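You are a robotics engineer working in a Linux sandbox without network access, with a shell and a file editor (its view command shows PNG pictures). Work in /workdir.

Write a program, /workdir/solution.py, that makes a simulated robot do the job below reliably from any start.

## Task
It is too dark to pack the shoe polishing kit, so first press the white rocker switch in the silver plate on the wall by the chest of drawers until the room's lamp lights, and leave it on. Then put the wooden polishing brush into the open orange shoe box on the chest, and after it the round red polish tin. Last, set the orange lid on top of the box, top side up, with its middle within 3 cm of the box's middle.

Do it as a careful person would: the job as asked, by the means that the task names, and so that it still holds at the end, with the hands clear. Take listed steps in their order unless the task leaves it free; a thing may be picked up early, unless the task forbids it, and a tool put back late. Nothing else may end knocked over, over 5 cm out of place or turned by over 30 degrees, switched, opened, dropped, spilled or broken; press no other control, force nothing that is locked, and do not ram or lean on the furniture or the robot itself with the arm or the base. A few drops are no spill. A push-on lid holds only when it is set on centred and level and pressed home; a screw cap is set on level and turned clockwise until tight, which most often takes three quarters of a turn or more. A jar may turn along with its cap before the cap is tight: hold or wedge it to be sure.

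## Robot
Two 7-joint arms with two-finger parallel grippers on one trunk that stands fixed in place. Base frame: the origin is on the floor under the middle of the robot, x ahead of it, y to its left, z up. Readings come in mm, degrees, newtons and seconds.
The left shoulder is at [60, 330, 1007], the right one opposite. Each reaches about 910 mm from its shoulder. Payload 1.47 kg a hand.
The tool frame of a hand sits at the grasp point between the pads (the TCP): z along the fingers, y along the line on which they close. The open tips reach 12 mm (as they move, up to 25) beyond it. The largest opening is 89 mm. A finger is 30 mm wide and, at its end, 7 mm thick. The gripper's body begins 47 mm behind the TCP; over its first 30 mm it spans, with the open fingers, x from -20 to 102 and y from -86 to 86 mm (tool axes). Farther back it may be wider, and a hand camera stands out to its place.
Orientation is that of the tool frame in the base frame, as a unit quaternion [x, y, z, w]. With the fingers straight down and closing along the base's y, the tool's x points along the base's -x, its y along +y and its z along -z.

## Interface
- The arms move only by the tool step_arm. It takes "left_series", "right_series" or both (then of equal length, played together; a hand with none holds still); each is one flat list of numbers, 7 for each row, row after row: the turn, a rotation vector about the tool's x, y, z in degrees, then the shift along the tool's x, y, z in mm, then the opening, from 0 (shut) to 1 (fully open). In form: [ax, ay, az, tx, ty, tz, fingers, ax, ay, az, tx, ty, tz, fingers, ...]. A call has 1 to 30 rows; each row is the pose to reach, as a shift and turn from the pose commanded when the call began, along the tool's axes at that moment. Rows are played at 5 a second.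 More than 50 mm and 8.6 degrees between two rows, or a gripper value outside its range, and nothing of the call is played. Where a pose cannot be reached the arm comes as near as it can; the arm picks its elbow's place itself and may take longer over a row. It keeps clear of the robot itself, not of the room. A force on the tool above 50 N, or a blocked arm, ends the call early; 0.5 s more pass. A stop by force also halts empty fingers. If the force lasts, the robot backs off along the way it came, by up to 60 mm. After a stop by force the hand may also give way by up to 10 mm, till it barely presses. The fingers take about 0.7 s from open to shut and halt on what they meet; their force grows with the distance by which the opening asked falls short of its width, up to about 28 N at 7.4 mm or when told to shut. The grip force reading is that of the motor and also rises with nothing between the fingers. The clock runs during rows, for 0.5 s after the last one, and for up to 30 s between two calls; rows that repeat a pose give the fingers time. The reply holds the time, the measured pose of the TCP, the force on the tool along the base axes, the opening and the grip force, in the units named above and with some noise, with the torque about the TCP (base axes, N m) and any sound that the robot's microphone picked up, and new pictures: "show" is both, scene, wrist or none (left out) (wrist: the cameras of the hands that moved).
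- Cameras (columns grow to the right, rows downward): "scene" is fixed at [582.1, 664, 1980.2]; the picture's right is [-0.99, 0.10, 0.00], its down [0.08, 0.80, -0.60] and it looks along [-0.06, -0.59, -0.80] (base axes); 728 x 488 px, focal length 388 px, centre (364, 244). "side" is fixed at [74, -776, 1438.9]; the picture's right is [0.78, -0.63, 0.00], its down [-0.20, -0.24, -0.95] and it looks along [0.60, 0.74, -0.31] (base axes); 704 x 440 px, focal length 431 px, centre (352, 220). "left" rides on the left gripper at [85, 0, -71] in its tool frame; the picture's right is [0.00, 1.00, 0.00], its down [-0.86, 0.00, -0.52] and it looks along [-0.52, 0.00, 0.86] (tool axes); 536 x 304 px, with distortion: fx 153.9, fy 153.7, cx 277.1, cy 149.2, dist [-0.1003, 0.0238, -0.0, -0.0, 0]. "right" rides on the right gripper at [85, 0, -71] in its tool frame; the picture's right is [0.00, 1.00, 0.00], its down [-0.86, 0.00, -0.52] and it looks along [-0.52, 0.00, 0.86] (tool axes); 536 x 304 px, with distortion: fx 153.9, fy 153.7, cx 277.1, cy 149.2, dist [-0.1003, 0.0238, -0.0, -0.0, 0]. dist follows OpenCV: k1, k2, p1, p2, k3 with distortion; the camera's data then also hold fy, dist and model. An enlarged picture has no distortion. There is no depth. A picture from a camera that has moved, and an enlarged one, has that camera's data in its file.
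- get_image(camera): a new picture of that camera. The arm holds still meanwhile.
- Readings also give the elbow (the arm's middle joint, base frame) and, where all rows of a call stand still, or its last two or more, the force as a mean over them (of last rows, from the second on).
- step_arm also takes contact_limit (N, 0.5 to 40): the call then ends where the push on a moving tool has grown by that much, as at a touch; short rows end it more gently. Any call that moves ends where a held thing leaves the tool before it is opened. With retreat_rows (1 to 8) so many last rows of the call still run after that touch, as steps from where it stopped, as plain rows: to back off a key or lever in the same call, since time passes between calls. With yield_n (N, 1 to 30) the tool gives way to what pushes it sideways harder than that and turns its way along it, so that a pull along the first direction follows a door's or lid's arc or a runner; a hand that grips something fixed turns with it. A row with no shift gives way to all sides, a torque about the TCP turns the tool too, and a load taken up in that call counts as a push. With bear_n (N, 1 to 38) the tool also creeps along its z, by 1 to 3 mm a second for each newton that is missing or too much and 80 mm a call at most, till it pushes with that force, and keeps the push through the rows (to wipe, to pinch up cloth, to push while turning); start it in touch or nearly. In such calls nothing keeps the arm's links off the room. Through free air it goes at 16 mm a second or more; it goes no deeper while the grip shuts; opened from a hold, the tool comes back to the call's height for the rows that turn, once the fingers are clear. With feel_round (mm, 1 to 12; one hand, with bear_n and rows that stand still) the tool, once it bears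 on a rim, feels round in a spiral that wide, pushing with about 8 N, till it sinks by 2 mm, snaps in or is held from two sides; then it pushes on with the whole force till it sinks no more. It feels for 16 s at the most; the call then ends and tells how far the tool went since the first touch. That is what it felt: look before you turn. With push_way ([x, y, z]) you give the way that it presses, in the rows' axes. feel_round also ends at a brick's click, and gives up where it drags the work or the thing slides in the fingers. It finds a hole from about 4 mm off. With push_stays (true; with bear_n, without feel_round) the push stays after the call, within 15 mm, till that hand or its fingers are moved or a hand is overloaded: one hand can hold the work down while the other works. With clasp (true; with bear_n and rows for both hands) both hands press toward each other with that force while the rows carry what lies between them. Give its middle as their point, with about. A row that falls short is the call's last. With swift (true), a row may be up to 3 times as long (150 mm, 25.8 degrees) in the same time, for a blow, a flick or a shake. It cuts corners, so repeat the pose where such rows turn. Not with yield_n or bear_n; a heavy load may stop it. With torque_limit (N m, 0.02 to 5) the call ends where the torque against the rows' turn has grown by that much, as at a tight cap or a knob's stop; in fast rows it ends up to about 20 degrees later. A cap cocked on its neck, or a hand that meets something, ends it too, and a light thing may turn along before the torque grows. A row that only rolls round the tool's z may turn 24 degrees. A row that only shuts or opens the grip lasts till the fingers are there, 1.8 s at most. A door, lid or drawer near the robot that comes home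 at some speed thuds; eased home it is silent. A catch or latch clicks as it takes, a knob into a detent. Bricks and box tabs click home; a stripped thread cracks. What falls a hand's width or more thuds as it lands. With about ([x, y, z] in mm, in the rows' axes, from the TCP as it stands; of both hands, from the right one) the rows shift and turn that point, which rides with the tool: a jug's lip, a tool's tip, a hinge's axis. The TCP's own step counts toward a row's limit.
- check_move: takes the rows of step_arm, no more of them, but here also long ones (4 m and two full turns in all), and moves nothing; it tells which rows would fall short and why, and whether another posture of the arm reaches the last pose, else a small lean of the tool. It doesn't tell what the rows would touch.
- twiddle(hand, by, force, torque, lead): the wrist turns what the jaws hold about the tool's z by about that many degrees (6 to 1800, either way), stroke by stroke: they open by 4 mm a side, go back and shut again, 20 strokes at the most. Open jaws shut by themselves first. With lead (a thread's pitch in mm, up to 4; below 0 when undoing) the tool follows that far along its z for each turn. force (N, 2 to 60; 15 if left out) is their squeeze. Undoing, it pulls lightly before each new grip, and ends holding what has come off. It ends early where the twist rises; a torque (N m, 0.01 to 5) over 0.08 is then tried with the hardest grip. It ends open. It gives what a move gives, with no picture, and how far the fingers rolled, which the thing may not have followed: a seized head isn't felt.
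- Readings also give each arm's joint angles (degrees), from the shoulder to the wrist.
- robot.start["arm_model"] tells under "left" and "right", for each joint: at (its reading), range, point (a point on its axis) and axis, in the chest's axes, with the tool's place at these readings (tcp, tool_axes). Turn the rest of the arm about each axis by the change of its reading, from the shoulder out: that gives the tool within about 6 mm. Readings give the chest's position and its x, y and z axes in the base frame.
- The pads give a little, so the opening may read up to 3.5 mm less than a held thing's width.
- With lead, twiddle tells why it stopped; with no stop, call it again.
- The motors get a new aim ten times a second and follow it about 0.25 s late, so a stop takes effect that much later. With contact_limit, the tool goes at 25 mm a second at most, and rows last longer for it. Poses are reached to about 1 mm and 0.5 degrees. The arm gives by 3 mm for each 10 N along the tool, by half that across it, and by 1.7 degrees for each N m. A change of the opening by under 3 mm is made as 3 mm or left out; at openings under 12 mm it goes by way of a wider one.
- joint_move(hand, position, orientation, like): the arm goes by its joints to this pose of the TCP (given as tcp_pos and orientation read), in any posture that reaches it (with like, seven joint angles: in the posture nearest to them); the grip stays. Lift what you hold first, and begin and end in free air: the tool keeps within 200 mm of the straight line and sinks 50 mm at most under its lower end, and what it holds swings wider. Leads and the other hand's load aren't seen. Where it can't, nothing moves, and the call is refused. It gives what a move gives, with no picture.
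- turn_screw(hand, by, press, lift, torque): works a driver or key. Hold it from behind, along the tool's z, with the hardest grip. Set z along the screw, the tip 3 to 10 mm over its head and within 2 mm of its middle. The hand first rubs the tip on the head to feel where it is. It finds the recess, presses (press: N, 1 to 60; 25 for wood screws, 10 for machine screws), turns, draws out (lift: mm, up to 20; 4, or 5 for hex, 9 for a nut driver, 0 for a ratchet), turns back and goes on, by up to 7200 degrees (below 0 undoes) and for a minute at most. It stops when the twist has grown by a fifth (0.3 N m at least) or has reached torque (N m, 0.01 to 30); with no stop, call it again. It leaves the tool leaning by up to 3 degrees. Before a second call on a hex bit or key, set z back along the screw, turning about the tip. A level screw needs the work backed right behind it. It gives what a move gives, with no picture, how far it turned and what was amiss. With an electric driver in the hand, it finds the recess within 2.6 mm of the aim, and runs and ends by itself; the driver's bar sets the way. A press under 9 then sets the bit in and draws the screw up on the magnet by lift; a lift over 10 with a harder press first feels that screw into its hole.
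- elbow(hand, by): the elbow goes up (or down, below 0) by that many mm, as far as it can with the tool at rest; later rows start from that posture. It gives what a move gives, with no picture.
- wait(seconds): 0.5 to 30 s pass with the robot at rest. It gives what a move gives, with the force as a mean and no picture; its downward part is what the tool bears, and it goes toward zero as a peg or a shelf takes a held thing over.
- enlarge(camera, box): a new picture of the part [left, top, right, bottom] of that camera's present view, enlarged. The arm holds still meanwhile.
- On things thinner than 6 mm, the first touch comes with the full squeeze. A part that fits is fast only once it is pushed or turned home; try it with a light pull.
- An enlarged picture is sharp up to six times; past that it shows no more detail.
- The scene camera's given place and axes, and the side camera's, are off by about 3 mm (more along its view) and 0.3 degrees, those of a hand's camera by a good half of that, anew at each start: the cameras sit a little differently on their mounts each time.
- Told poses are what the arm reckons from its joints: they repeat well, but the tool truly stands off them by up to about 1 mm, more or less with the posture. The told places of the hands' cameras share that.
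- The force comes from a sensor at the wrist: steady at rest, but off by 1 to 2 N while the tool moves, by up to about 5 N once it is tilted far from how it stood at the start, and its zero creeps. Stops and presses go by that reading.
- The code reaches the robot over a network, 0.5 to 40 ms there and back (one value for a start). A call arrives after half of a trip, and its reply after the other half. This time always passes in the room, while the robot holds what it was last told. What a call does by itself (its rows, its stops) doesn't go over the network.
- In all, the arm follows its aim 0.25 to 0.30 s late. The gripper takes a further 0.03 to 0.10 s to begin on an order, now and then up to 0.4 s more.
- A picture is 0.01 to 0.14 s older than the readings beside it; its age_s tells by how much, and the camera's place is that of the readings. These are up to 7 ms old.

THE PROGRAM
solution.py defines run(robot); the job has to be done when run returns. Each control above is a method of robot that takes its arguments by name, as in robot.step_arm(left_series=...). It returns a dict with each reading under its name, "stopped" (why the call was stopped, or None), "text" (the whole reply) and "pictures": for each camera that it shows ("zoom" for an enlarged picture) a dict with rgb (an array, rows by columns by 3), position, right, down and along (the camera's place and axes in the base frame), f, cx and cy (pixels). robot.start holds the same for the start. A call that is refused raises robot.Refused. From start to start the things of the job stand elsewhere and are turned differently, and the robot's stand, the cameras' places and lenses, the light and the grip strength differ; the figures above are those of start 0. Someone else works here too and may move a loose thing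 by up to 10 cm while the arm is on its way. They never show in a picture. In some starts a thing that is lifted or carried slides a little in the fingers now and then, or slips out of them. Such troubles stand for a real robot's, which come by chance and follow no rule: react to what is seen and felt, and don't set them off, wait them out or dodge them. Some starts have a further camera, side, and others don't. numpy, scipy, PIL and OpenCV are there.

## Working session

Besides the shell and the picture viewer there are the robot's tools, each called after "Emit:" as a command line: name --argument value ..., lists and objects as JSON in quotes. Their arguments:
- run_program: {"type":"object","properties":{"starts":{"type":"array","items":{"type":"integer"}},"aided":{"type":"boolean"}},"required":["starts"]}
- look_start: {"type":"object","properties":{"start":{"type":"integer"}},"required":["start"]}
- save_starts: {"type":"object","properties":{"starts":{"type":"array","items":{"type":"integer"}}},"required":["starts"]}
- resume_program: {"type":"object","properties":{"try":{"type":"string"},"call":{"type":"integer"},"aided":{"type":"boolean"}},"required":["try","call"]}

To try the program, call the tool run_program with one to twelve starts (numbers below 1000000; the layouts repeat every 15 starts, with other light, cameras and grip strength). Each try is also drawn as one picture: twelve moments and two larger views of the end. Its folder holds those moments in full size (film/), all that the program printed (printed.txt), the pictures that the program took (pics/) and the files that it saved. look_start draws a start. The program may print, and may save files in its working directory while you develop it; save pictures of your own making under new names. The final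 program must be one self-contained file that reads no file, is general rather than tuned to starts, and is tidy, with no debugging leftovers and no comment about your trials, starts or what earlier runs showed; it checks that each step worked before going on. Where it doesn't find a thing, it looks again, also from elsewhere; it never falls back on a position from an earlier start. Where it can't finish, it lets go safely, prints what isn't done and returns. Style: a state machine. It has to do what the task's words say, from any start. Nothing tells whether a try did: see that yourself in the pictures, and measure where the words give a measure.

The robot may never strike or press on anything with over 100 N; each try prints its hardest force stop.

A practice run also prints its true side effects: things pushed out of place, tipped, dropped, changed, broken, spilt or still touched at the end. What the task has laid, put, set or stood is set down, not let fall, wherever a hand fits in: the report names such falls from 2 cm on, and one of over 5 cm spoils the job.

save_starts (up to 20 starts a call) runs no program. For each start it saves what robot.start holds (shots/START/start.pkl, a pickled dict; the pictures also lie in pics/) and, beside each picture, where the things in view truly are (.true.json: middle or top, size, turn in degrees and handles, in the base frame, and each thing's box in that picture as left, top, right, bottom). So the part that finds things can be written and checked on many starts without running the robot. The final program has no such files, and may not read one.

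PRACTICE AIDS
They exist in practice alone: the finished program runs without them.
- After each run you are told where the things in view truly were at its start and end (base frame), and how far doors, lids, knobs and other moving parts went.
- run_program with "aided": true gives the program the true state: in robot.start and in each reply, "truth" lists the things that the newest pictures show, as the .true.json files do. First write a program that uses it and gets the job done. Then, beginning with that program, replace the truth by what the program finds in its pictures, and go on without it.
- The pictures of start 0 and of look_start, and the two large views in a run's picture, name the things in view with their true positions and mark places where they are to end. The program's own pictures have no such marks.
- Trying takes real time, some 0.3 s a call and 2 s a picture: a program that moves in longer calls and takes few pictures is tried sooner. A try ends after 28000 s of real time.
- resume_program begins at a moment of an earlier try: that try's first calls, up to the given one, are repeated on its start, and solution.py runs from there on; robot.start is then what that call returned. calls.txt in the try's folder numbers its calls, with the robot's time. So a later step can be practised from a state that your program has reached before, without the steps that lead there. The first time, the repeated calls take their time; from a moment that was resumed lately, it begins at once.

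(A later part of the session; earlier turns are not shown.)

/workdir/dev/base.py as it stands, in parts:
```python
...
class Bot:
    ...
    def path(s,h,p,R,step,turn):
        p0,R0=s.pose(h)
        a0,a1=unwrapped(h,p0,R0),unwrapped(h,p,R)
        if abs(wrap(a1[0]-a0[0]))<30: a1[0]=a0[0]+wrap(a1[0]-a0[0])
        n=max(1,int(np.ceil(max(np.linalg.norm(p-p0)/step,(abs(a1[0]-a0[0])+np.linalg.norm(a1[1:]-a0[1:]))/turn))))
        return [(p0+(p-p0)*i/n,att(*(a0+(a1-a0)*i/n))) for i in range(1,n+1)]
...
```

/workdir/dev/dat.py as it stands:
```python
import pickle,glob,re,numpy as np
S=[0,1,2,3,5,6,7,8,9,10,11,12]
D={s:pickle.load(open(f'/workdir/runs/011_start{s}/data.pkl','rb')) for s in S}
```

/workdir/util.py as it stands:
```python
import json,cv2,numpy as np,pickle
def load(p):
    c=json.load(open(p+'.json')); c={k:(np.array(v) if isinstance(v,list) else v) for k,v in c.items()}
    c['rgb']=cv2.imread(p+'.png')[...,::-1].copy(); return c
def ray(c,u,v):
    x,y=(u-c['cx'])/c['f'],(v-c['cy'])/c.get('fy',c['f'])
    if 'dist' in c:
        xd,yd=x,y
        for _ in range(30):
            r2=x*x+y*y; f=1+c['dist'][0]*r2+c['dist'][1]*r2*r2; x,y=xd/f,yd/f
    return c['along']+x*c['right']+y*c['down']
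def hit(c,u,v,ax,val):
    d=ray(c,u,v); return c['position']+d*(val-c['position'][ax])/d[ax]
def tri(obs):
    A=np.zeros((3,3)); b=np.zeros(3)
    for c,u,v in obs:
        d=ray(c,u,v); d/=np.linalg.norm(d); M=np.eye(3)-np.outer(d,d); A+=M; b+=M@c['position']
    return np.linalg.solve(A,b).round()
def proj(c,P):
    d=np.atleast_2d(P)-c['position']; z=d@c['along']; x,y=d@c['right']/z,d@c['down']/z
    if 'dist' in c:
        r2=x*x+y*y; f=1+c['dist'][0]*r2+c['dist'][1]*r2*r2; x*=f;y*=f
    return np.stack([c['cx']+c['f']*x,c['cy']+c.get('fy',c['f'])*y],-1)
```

View /workdir/v_sw2_z.png

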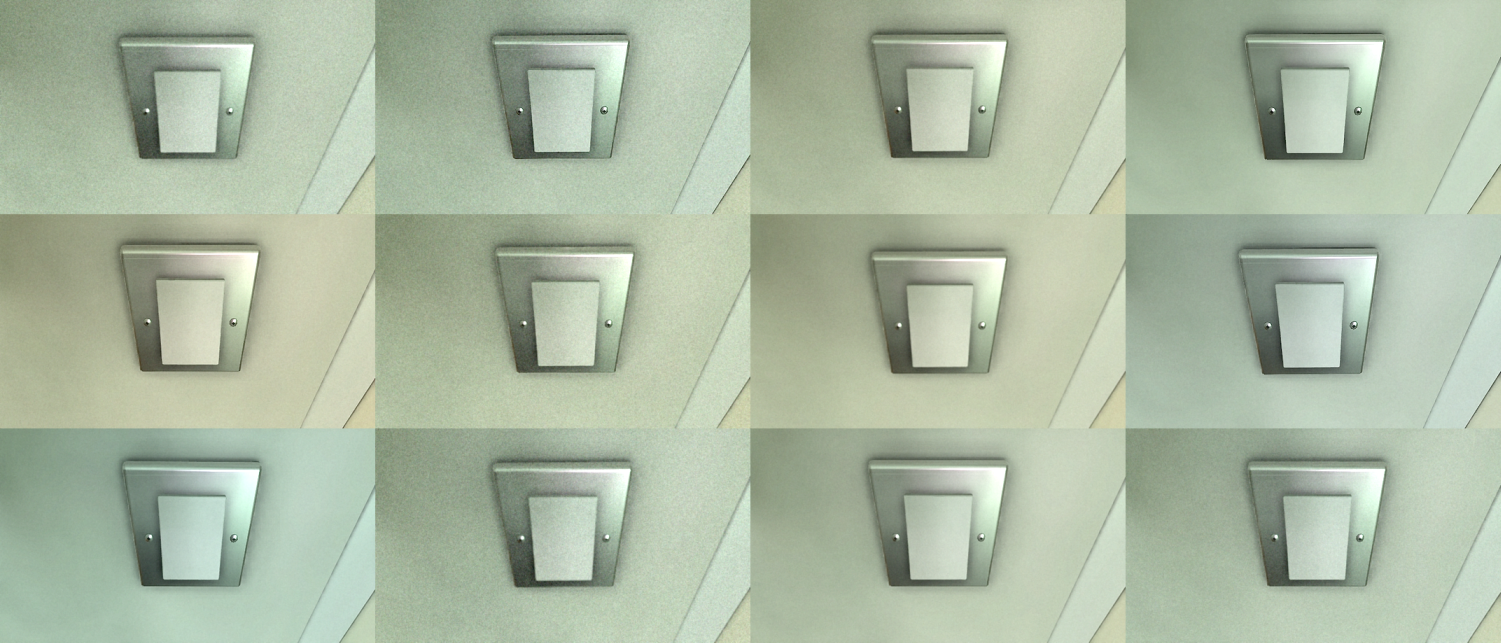

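View /workdir/v_box_z.png

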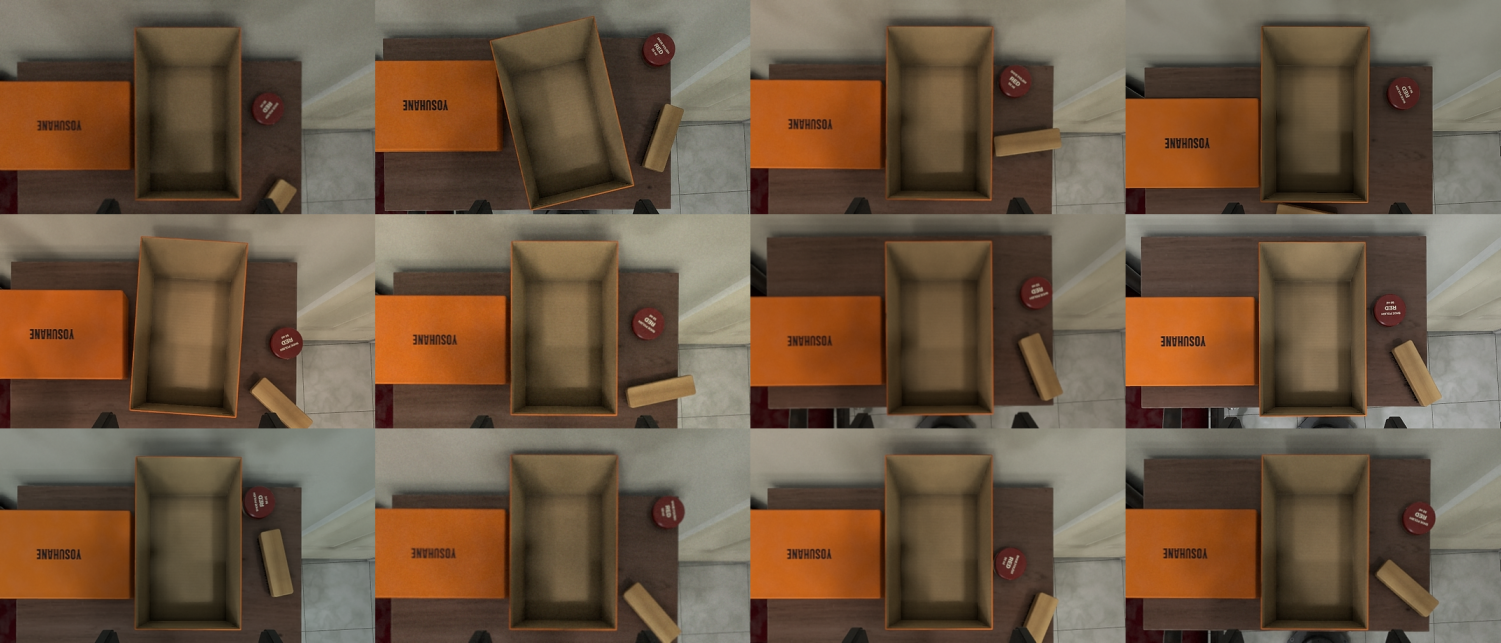

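```bash
cd /workdir; cat > dev/col.py <<'E'
import sys; sys.path.insert(0,'dev'); sys.path.insert(0,'.')
from dat import *
from util import *
np.set_printoptions(suppress=True,precision=2,linewidth=200)
def col(c,P):
    uv=proj(c,P).round().astype(int); H,W=c['rgb'].shape[:2]
    ok=(uv[:,0]>=0)&(uv[:,0]<W)&(uv[:,1]>=0)&(uv[:,1]<H); uv=uv[ok]
    if not len(uv): return np.zeros(3)
    v=np.median(c['rgb'][uv[:,1],uv[:,0]].astype(float),0); l=np.log(v+6)
    return np.array([l[0]-l[1],l[1]-l[2],v[0]])
rng=np.random.default_rng(0)
for s in S:
    T=D[s]['T']; c=D[s]['box']
    box,lid,br,tin,sw=[np.array(T[n]['centre'],float) for n in ('shoe box','box lid','black polishing brush','sealed shoe polish tin','light switch rocker')]
    u=rng.uniform(-1,1,(300,3))
    g=np.median(c['rgb'][280:300,200:350].reshape(-1,3),0); l=np.log(g+6)
    print(s,'body',np.array([l[0]-l[1],l[1]-l[2]]),'lid',col(c,lid+[0,0,18]+u*[80,140,0]),'floor',col(c,box+[0,0,-55]+u*[120,70,0]),'br',col(D[s]['brush'],br+[0,0,18]+u*[12,12,0]),'tin',col(D[s]['tin'],tin+[0,0,11]+u*[25,25,0]),'chest',col(c,np.array([sw[0]-380,lid[1],860])+u*[20,80,0]),'wall',col(c,np.array([sw[0]+13,box[1],1050])+u*[0,200,30]))
E
python dev/col.py; python - <<'E'
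import pickle, json, glob
import numpy as np
for i in range(15):
    s=pickle.load(open(f'/workdir/shots/{i}/start.pkl','rb'))
    th={}
    for f in glob.glob(f'/workdir/shots/{i}/pics/*.true.json'):
        for t in json.load(open(f))['things']: th[t['name']]=t
    g=lambda n:(th[n]['centre'][:2],th[n].get('yaw')) if n in th else None
    print(i,'sw',g('light switch rocker')[0] if g('light switch rocker') else None,'box',g('shoe box'),'lid',g('box lid'),'br',g('black polishing brush'),'tin',g('sealed shoe polish tin'),'L',np.round(s['left_tcp_pos']).astype(int),round(s['left_joint angles'][6]),'R',np.round(s['right_tcp_pos']).astype(int),round(s['right_joint angles'][6]))
E
```

```text
0 body [0.  0.1] lid [  0.64   1.09 163.  ] floor [ 0.18  0.33 92.5 ] br [  0.24   0.41 120.  ] tin [ 0.66  0.13 75.  ] chest [ 0.26  0.17 76.  ] wall [  0.02   0.12 128.  ]
1 body [0.  0.1] lid [  0.64   1.05 163.  ] floor [  0.17   0.33 103.  ] br [ 0.22  0.42 97.  ] tin [ 0.73  0.07 81.  ] chest [ 0.26  0.18 73.  ] wall [0. 0. 0.]
2 body [0.03 0.13] lid [  0.68   1.1  183.  ] floor [  0.2    0.34 104.  ] br [  0.26   0.43 120.  ] tin [ 0.74  0.13 82.  ] chest [ 0.28  0.21 84.  ] wall [  0.05   0.14 151.  ]
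3 body [-0.01  0.1 ] lid [  0.63   1.02 181.  ] floor [  0.17   0.32 108.  ] br [  0.26   0.42 142.  ] tin [ 0.73  0.09 96.  ] chest [ 0.26  0.17 86.  ] wall [  0.02   0.1  146.  ]
5 body [0.07 0.13] lid [  0.69   1.03 202.  ] floor [  0.25   0.36 151.  ] br [  0.3    0.46 140.  ] tin [  0.82   0.14 117.  ] chest [ 0.32  0.22 85.  ] wall [0. 0. 0.]
6 body [0.02 0.13] lid [  0.65   1.06 216.  ] floor [  0.2    0.36 134.  ] br [  0.25   0.44 138.  ] tin [  0.73   0.14 112.  ] chest [  0.27   0.23 104.  ] wall [0. 0. 0.]
7 body [0.04 0.13] lid [  0.7    1.06 178.5 ] floor [  0.22   0.36 121.  ] br [  0.28   0.44 120.  ] tin [  0.79   0.13 104.  ] chest [ 0.36  0.26 83.  ] wall [0. 0. 0.]
8 body [-0.01  0.06] lid [  0.62   1.   212.  ] floor [  0.17   0.28 129.  ] br [  0.23   0.36 135.  ] tin [ 0.75  0.04 96.  ] chest [ 0.3   0.19 95.  ] wall [0. 0. 0.]
9 body [-0.05  0.06] lid [  0.59   0.98 172.  ] floor [  0.12   0.3  102.  ] br [  0.18   0.37 103.  ] tin [ 0.66  0.06 81.  ] chest [ 0.2   0.14 81.  ] wall [0. 0. 0.]
10 body [0.   0.09] lid [  0.63   1.03 167.  ] floor [ 0.18  0.32 99.5 ] br [  0.23   0.41 123.  ] tin [ 0.65  0.09 82.  ] chest [ 0.26  0.17 78.  ] wall [  0.02   0.1  128.  ]
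11 body [0.01 0.11] lid [  0.64   1.03 223.  ] floor [  0.19   0.34 129.  ] br [  0.24   0.41 153.  ] tin [  0.69   0.08 118.  ] chest [  0.26   0.18 102.  ] wall [  0.03   0.11 171.5 ]
12 body [0.   0.08] lid [  0.62   1.03 191.5 ] floor [  0.17   0.3  121.  ] br [  0.23   0.4  117.  ] tin [ 0.77  0.05 89.  ] chest [ 0.27  0.17 86.  ] wall [0. 0. 0.]
0 sw [786.0, -330.0] box ([622.0, 30.0], 180.0) lid ([622.0, 320.0], 90.0) br ([427.0, -156.0], 146.0) tin ([664.0, -157.0], 142.0) L [ 300  109 1348] -136 R [ 258 -190 1348] -140
1 sw [686.0, -330.0] box ([467.0, 16.0], -167.0) lid ([512.0, 320.0], 90.0) br ([437.0, -212.0], 161.0) tin ([646.0, -210.0], -145.0) L [ 311   79 1346] -133 R [ 233 -568 1348] 129
2 sw [786.0, -280.0] box ([631.0, 80.0], 180.0) lid ([631.0, 370.0], 90.0) br ([594.0, -119.0], -82.0) tin ([739.0, -97.0], -129.0) L [ 306   97 1347] -136 R [ 264 -541 1348] 134
3 sw [786.0, -280.0] box ([635.0, 86.0], 179.0) lid ([598.0, 370.0], 90.0) br ([426.0, 100.0], 78.0) tin ([714.0, -119.0], 26.0) L [ 303  105 1348] -137 R [ 273 -532 1348] 137
4 sw [786.0, -280.0] box ([536.0, 80.0], -180.0) lid ([536.0, 370.0], 90.0) br ([531.0, -73.0], 12.0) tin ([697.0, -156.0], 85.0) L [ 294  126 1348] -139 R [ 274 -165 1348] -140
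5 sw [736.0, -330.0] box ([541.0, 14.0], -3.0) lid ([550.0, 320.0], 90.0) br ([391.0, -196.0], -132.0) tin ([536.0, -214.0], 113.0) L [ 434  329 1229] -142 R [ 234 -566 1348] 127
6 sw [786.0, -330.0] box ([613.0, 30.0], 180.0) lid ([613.0, 320.0], 90.0) br ([499.0, -189.0], 102.0) tin ([656.0, -166.0], 56.0) L [ 327  330 1230] -152 R [ 244 -559 1348] 130
7 sw [786.0, -330.0] box ([524.0, 30.0], 180.0) lid ([524.0, 320.0], 90.0) br ([461.0, -200.0], -158.0) tin ([636.0, -199.0], 107.0) L [ 327  330 1230] -153 R [ 239 -563 1347] 127
8 sw [786.0, -280.0] box ([522.0, 80.0], -180.0) lid ([522.0, 370.0], 90.0) br ([448.0, -155.0], 28.0) tin ([597.0, -100.0], 93.0) L [ 303  103 1348] -137 R [ 261 -545 1348] 133
9 sw [786.0, -280.0] box ([610.0, 80.0], -180.0) lid ([610.0, 370.0], 90.0) br ([593.0, -120.0], -167.0) tin ([739.0, -86.0], 10.0) L [ 296  124 1348] -139 R [ 264 -540 1348] 134
10 sw [736.0, -230.0] box ([586.0, 130.0], 180.0) lid ([586.0, 420.0], 90.0) br ([455.0, -69.0], -138.0) tin ([689.0, -113.0], -172.0) L [ 285  147 1348] -141 R [ 277 -528 1348] 138
11 sw [736.0, -280.0] box ([567.0, 80.0], 180.0) lid ([567.0, 370.0], 90.0) br ([404.0, -139.0], -23.0) tin ([548.0, -86.0], 160.0) L [ 309   83 1347] -132 R [ 262 -544 1348] 134
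12 sw [736.0, -330.0] box ([497.0, 30.0], 180.0) lid ([497.0, 320.0], 90.0) br ([422.0, -177.0], -131.0) tin ([585.0, -211.0], 69.0) L [ 308   88 1348] -134 R [ 237 -565 1348] 130
13 sw [686.0, -280.0] box ([544.0, 80.0], -180.0) lid ([545.0, 370.0], 90.0) br ([301.0, 9.0], 74.0) tin ([597.0, -161.0], 81.0) L [ 305  102 1348] -136 R [ 265 -541 1348] 135
14 sw [736.0, -330.0] box ([521.0, 16.0], -11.0) lid ([578.0, 320.0], 90.0) br ([419.0, -215.0], 5.0) tin ([704.0, -179.0], 167.0) L [ 327  330 1229] -153 R [ 238 -564 1347] 129
```

```bash
cd /workdir; ls runs/010_start4 runs/011_start0; tail -5 runs/011_start0/calls.txt; cat runs/011_start0/printed.txt | head -20; python - <<'E'
import pickle
s=pickle.load(open('/workdir/shots/0/start.pkl','rb'))
print([k for k in s]); print(s['arm_model']['left']); print(s['arm_model']['right'])
E
cat runs/011_start0/pics/*right.json | head -c 1500; ls runs/011_start0/pics; grep -h "stop" runs/011_start*/printed.txt | cut -c1-250
```

```text
runs/010_start4:
calls.txt
film
film.png
pics
printed.txt
solution.py

runs/011_start0:
calls.txt
data.pkl
film
film.png
pics
printed.txt
solution.py
22 31.9 s get_image
23 31.9 s enlarge
24 33.8 s step_arm
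25 33.8 s get_image
26 33.9 s enlarge
right -> [ 400. -330. 1300.] err [ 0.  -0.1  0.2] 0.3 F [0.1, 0.1, 0.2] w 88.8 q [ 15  -8 -12  67  -2 121   2] t 5.8  
right -> [ 430. -330. 1300.] err [-0.4 -0.3  0.3] 0.1 F [0.0, -0.2, 0.3] w 88.8 q [  3 -61  -6 154 -24   1  18] t 8.7  
right -> [ 616. -330. 1243.] err [ 0.2 -0.3  0.1] 0.2 F [-0.4, -0.4, 0.5] w 88.8 q [ 14 -20 -14 126 -16  10  12] t 10.2  
right -> [ 736. -330. 1223.] err [0.1 0.5 0.1] 0.2 F [-0.1, 0.0, -0.3] w 0.0 q [ 19   4 -19 105   4   6  -3] t 11.7  
right -> [ 771. -330. 1223.] err [-13.9  -1.1   0.9] 0.4 F [-0.7, -0.1, 0.2] w 0.0 q [ 17   8 -18 100   8   7  -6] t 14.2 stopped in row 10 (right hand): the force on the tool changed by as much as was asked; the click
right -> [ 616. -330. 1243.] err [-0.1  0.5 -0.9] 0.3 F [0.2, -0.1, 0.2] w 88.8 q [ 13 -20 -13 126 -16   9  12] t 16.0  
right -> [ 343.9 -130.  1225.3] err [ 1.3 -0.5  0.3] 0.2 F [0.1, 0.2, -0.1] w 88.8 q [ 18 -41  17 118  -6  76  34] t 19.1  
left -> [ 350.  400. 1280.] err [ 0.4  0.8 -0.1] 0.3 F [0.2, 0.3, -0.2] w 88.8 q [-13 -19   0  82   0 117 -13] t 24.4  
right -> [ 485.9   30.  1183.3] err [-0.5 -1.   1. ] 0.2 F [0.4, 0.2, 0.1] w 88.8 q [ 12   0  37  91 -24  69  54] t 26.9  
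right -> [ 350.9 -156.  1073.3] err [ 0.2  1.7 -1.3] 0.1 F [0.3, 0.4, 0.3] w 88.8 q [ 20 -51  17 149  -4  54  36] t 29.6  
right -> [ 537.9 -157.  1066.3] err [-1.4 -0.2  0.1] 0.3 F [0.1, -0.1, -0.2] w 88.8 q [  9 -15  14 128 -12  39  31] t 31.9  
left -> [ 525.9  350.  1123.3] err [-0.8 -0.1  0.3] 0.4 F [-0.1, 0.5, 0.4] w 88.8 q [-11 -25   6 128   7  47  -8] t 33.8  
['stopped', 'text', 'time_s', 'left_tcp_pos', 'left_orientation', 'left_force', 'left_ft_torque', 'left_grip_width', 'left_finger_force', 'left_joint angles', 'left_elbow', 'right_tcp_pos', 'right_orientation', 'right_force', 'right_ft_torque', 'right_grip_width', 'right_finger_force', 'right_joint angles', 'right_elbow', 'chest position', 'chest axes', 'pictures', 'arm_model']
{'at': [26.93, 1.9, 16.81, 43.32, -0.77, 134.79, -136.42], 'range': [[-175.0, 175.0], [-116.0, 118.0], [-175.0, 175.0], [-3.0, 181.0], [-175.0, 175.0], [-95.0, 178.0], [-175.0, 175.0]], 'point': [[60.0, 330.0, 0.0], [60.0, 330.0, 0.0], [68.7, 325.6, 292.8], [106.6, 289.3, 291.2], [244.5, 161.3, 587.7], [244.5, 161.3, 587.7], [300.0, 109.2, 490.8]], 'axis': [[0.0, 0.0, -1.0], [0.4529, 0.8915, 0.0], [-0.0296, 0.015, -0.9994], [0.6913, 0.7226, -0.0096], [-0.5169, 0.4851, -0.7053], [0.6844, 0.7291, -0.0001], [-0.0008, 0.0009, 1.0]], 'slides': [False, False, False, False, False, False, False], 'tcp': [300.1, 109.1, 341.0], 'tool_axes': [[-1.0, -0.0067, -0.0008], [-0.0067, 1.0, -0.0009], [0.0008, -0.0009, -1.0]]}
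{'at': [53.29, -16.17, -10.46, 62.3, -4.01, 133.54, -139.58], 'range': [[-175.0, 175.0], [-116.0, 118.0], [-175.0, 175.0], [-3.0, 181.0], [-175.0, 175.0], [-95.0, 178.0], [-175.0, 175.0]], 'point': [[60.0, -330.0, 0.0], [60.0, -330.0, 0.0], [11.2, -395.4, 281.4], [48.5, -361.3, 295.8], [200.3, -238.9, 587.8], [200.3, -238.9, 587.8], [258.2, -189.5, 490.8]], 'axis': [[0.0, 0.0, 1.0], [-0.8016, 0.5978, 0.0], [-0.1665, -0.2232, 0.9605], [-0.6841, 0.7276, 0.0505], [0.5513, 0.4705, 0.689], [-0.6491, 0.7607, -0.0001], [0.0002, 0.0, -1.0]], 'slides': [False, False, False, False, False, False, False], 'tcp': [258.2, -189.6, 341.0], 'tool_axes': [[-1.0, -0.0009, -0.0002], [-0.0009, 1.0, 0.0], [0.0002, 0.0, -1.0]]}
{"position": [173.3, -190.0, 1418.4], "right": [-0.0011, 1.0, 0.0002], "down": [0.8561, 0.0009, 0.5168], "along": [0.5168, 0.0008, -0.8561], "f": 153.9, "cx": 277.1, "cy": 149.2, "fy": 153.7, "dist": [-0.1003, 0.0238, -0.0, -0.0, 0], "model": "radial", "age_s": 0.044}{"position": [366.9, -329.9, 1391.1], "right": [-0.0013, -1.0, 0.0025], "down": [-0.5899, -0.0012, -0.8075], "along": [0.8075, -0.0025, -0.5899], "f": 153.9, "cx": 277.1, "cy": 149.2, "fy": 153.7, "dist": [-0.1003, 0.0238, -0.0, -0.0, 0], "model": "radial", "age_s": 0.023}{"position": [588.8, -330.7, 1350.0], "right": [0.0033, -1.0, -0.0004], "down": [-0.8315, -0.0026, -0.5556], "along": [0.5556, 0.0021, -0.8315], "f": 153.9, "cx": 277.1, "cy": 149.2, "fy": 153.7, "dist": [-0.1003, 0.0238, -0.0, -0.0, 0], "model": "radial", "age_s": 0.018}{"position": [588.2, -329.8, 1348.7], "right": [0.0055, -1.0, -0.0005], "down": [-0.8316, -0.0043, -0.5554], "along": [0.5554, 0.0034, -0.8316], "f": 153.9, "cx": 277.1, "cy": 149.2, "fy": 153.7, "dist": [-0.1003, 0.0238, -0.0, -0.0, 0], "model": "radial", "age_s": 0.035}{"position":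 [381.9, -130.5, 1329.6], "right": [0.0007, -1.0, 0.0012], "down": [-1.0, -0.0007, 0.0008], "along": [-0.0008, -0.0012, -1.0], "f": 153.9, "cx": 277.1, "cy": 149.2, "fy": 153.7, "dist": [-0.1003, 0.0238, -0.0, -0.0, 0], "model": "radial", "age_s": 0.021}{"position": [522.1, 29.1, 1288.5], "right": [0.0002, -1.0, 0.0012], "down": [-1.0, -0.0002, 0.0004], "along": [-0.0004, -0.0012, -1.0], "f": 153.9, 000_left.json
000_left.png
000_right.json
000_right.png
000_scene.json
000_scene.png
000_side.json
000_side.png
004_right.json
004_right.png
005_zoom.json
005_zoom.png
007_right.json
007_right.png
008_zoom.json
008_zoom.png
013_right.json
013_right.png
016_right.json
016_right.png
020_right.json
020_right.png
021_zoom.json
021_zoom.png
024_right.json
024_right.png
025_zoom.json
025_zoom.png
027_right.json
027_right.png
028_zoom.json
028_zoom.png
030_left.json
030_left.png
031_zoom.json
031_zoom.png
right -> [ 771. -330. 1223.] err [-13.9  -1.1   0.9] 0.4 F [-0.7, -0.1, 0.2] w 0.0 q [ 17   8 -18 100   8   7  -6] t 14.2 stopped in row 10 (right hand): the force on the tool changed by as much as was asked; the click
right -> [ 671. -330. 1223.] err [-13.5   0.7  -0.8] 0.3 F [-0.7, 0.5, -0.1] w 0.0 q [  7 -12  -7 122  -7   4   5] t 13.6 stopped in row 10 (right hand): the force on the tool changed by as much as was asked; the click
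right -> [ 721. -230. 1223.] err [-13.7   1.3  -0.8] 0.1 F [-1.0, -0.2, 0.4] w 0.0 q [-67   0  74 107 -38  10  41] t 13.8 stopped in row 9 (right hand): the force on the tool passed its limit at 50 N (the reading click
right -> [ 721. -280. 1223.] err [-13.8  -0.1  -0.5] 0.1 F [-1.6, -2.8, 0.0] w 0.0 q [-35  -2  38 111 -18   6  20] t 13.9 stopped in row 10 (right hand): the force on the tool changed by as much as was asked; the click
right -> [ 721. -330. 1223.] err [-13.9  -0.5   0.2] 0.1 F [-0.4, 0.2, -0.1] w 0.0 q [ 10  -2 -10 112  -1   5   1] t 14.1 stopped in row 10 (right hand): the force on the tool changed by as much as was asked; the click
right -> [ 771. -280. 1223.] err [-14.    0.5   0.4] 0.4 F [-0.7, 1.5, -1.0] w 0.0 q [-32  11  38  97 -40  12  35] t 14.4 stopped in row 10 (right hand): the force on the tool changed by as much as was asked; the click
right -> [ 771. -280. 1223.] err [-13.9  -0.7   0.7] 0.4 F [-3.5, -1.0, 1.1] w 0.0 q [-28  10  33  98 -36  10  32] t 14.8 stopped in row 10 (right hand): the force on the tool changed by as much as was asked; the click
right -> [ 721. -330. 1223.] err [-13.9   0.6   0.4] 0.1 F [-1.6, -0.2, -1.3] w 0.0 q [-16  -2  16 112   1   5  -1] t 14.8 stopped in row 10 (right hand): the force on the tool changed by as much as was asked; the click
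right -> [ 771. -330. 1223.] err [-14.2   0.8   1.4] 0.2 F [-0.3, 0.4, -0.1] w 0.0 q [ -9   8   9 100  -5   7   4] t 14.8 stopped in row 10 (right hand): the force on the tool changed by as much as was asked; the click
right -> [ 771. -330. 1223.] err [-13.5   0.6   0.8] 0.2 F [-1.6, 1.5, 2.7] w 0.0 q [-21   8  21 100 -12   8   9] t 15.2 stopped in row 10 (right hand): the force on the tool changed by as much as was asked; the click
right -> [ 771. -280. 1223.] err [-13.5  -0.4   0.1] 0.3 F [-0.5, -0.4, -0.1] w 0.0 q [-30  10  35  97 -37  11  33] t 14.0 stopped in row 9 (right hand): the force on the tool passed its limit at 50 N (the reading click
right -> [ 771. -280. 1223.] err [-13.3  -0.9  -0.8] 0.1 F [-0.2, -0.1, -1.4] w 0.0 q [-32  11  37  97 -38  11  34] t 14.2 stopped in row 10 (right hand): the force on the tool changed by as much as was asked; the click
```

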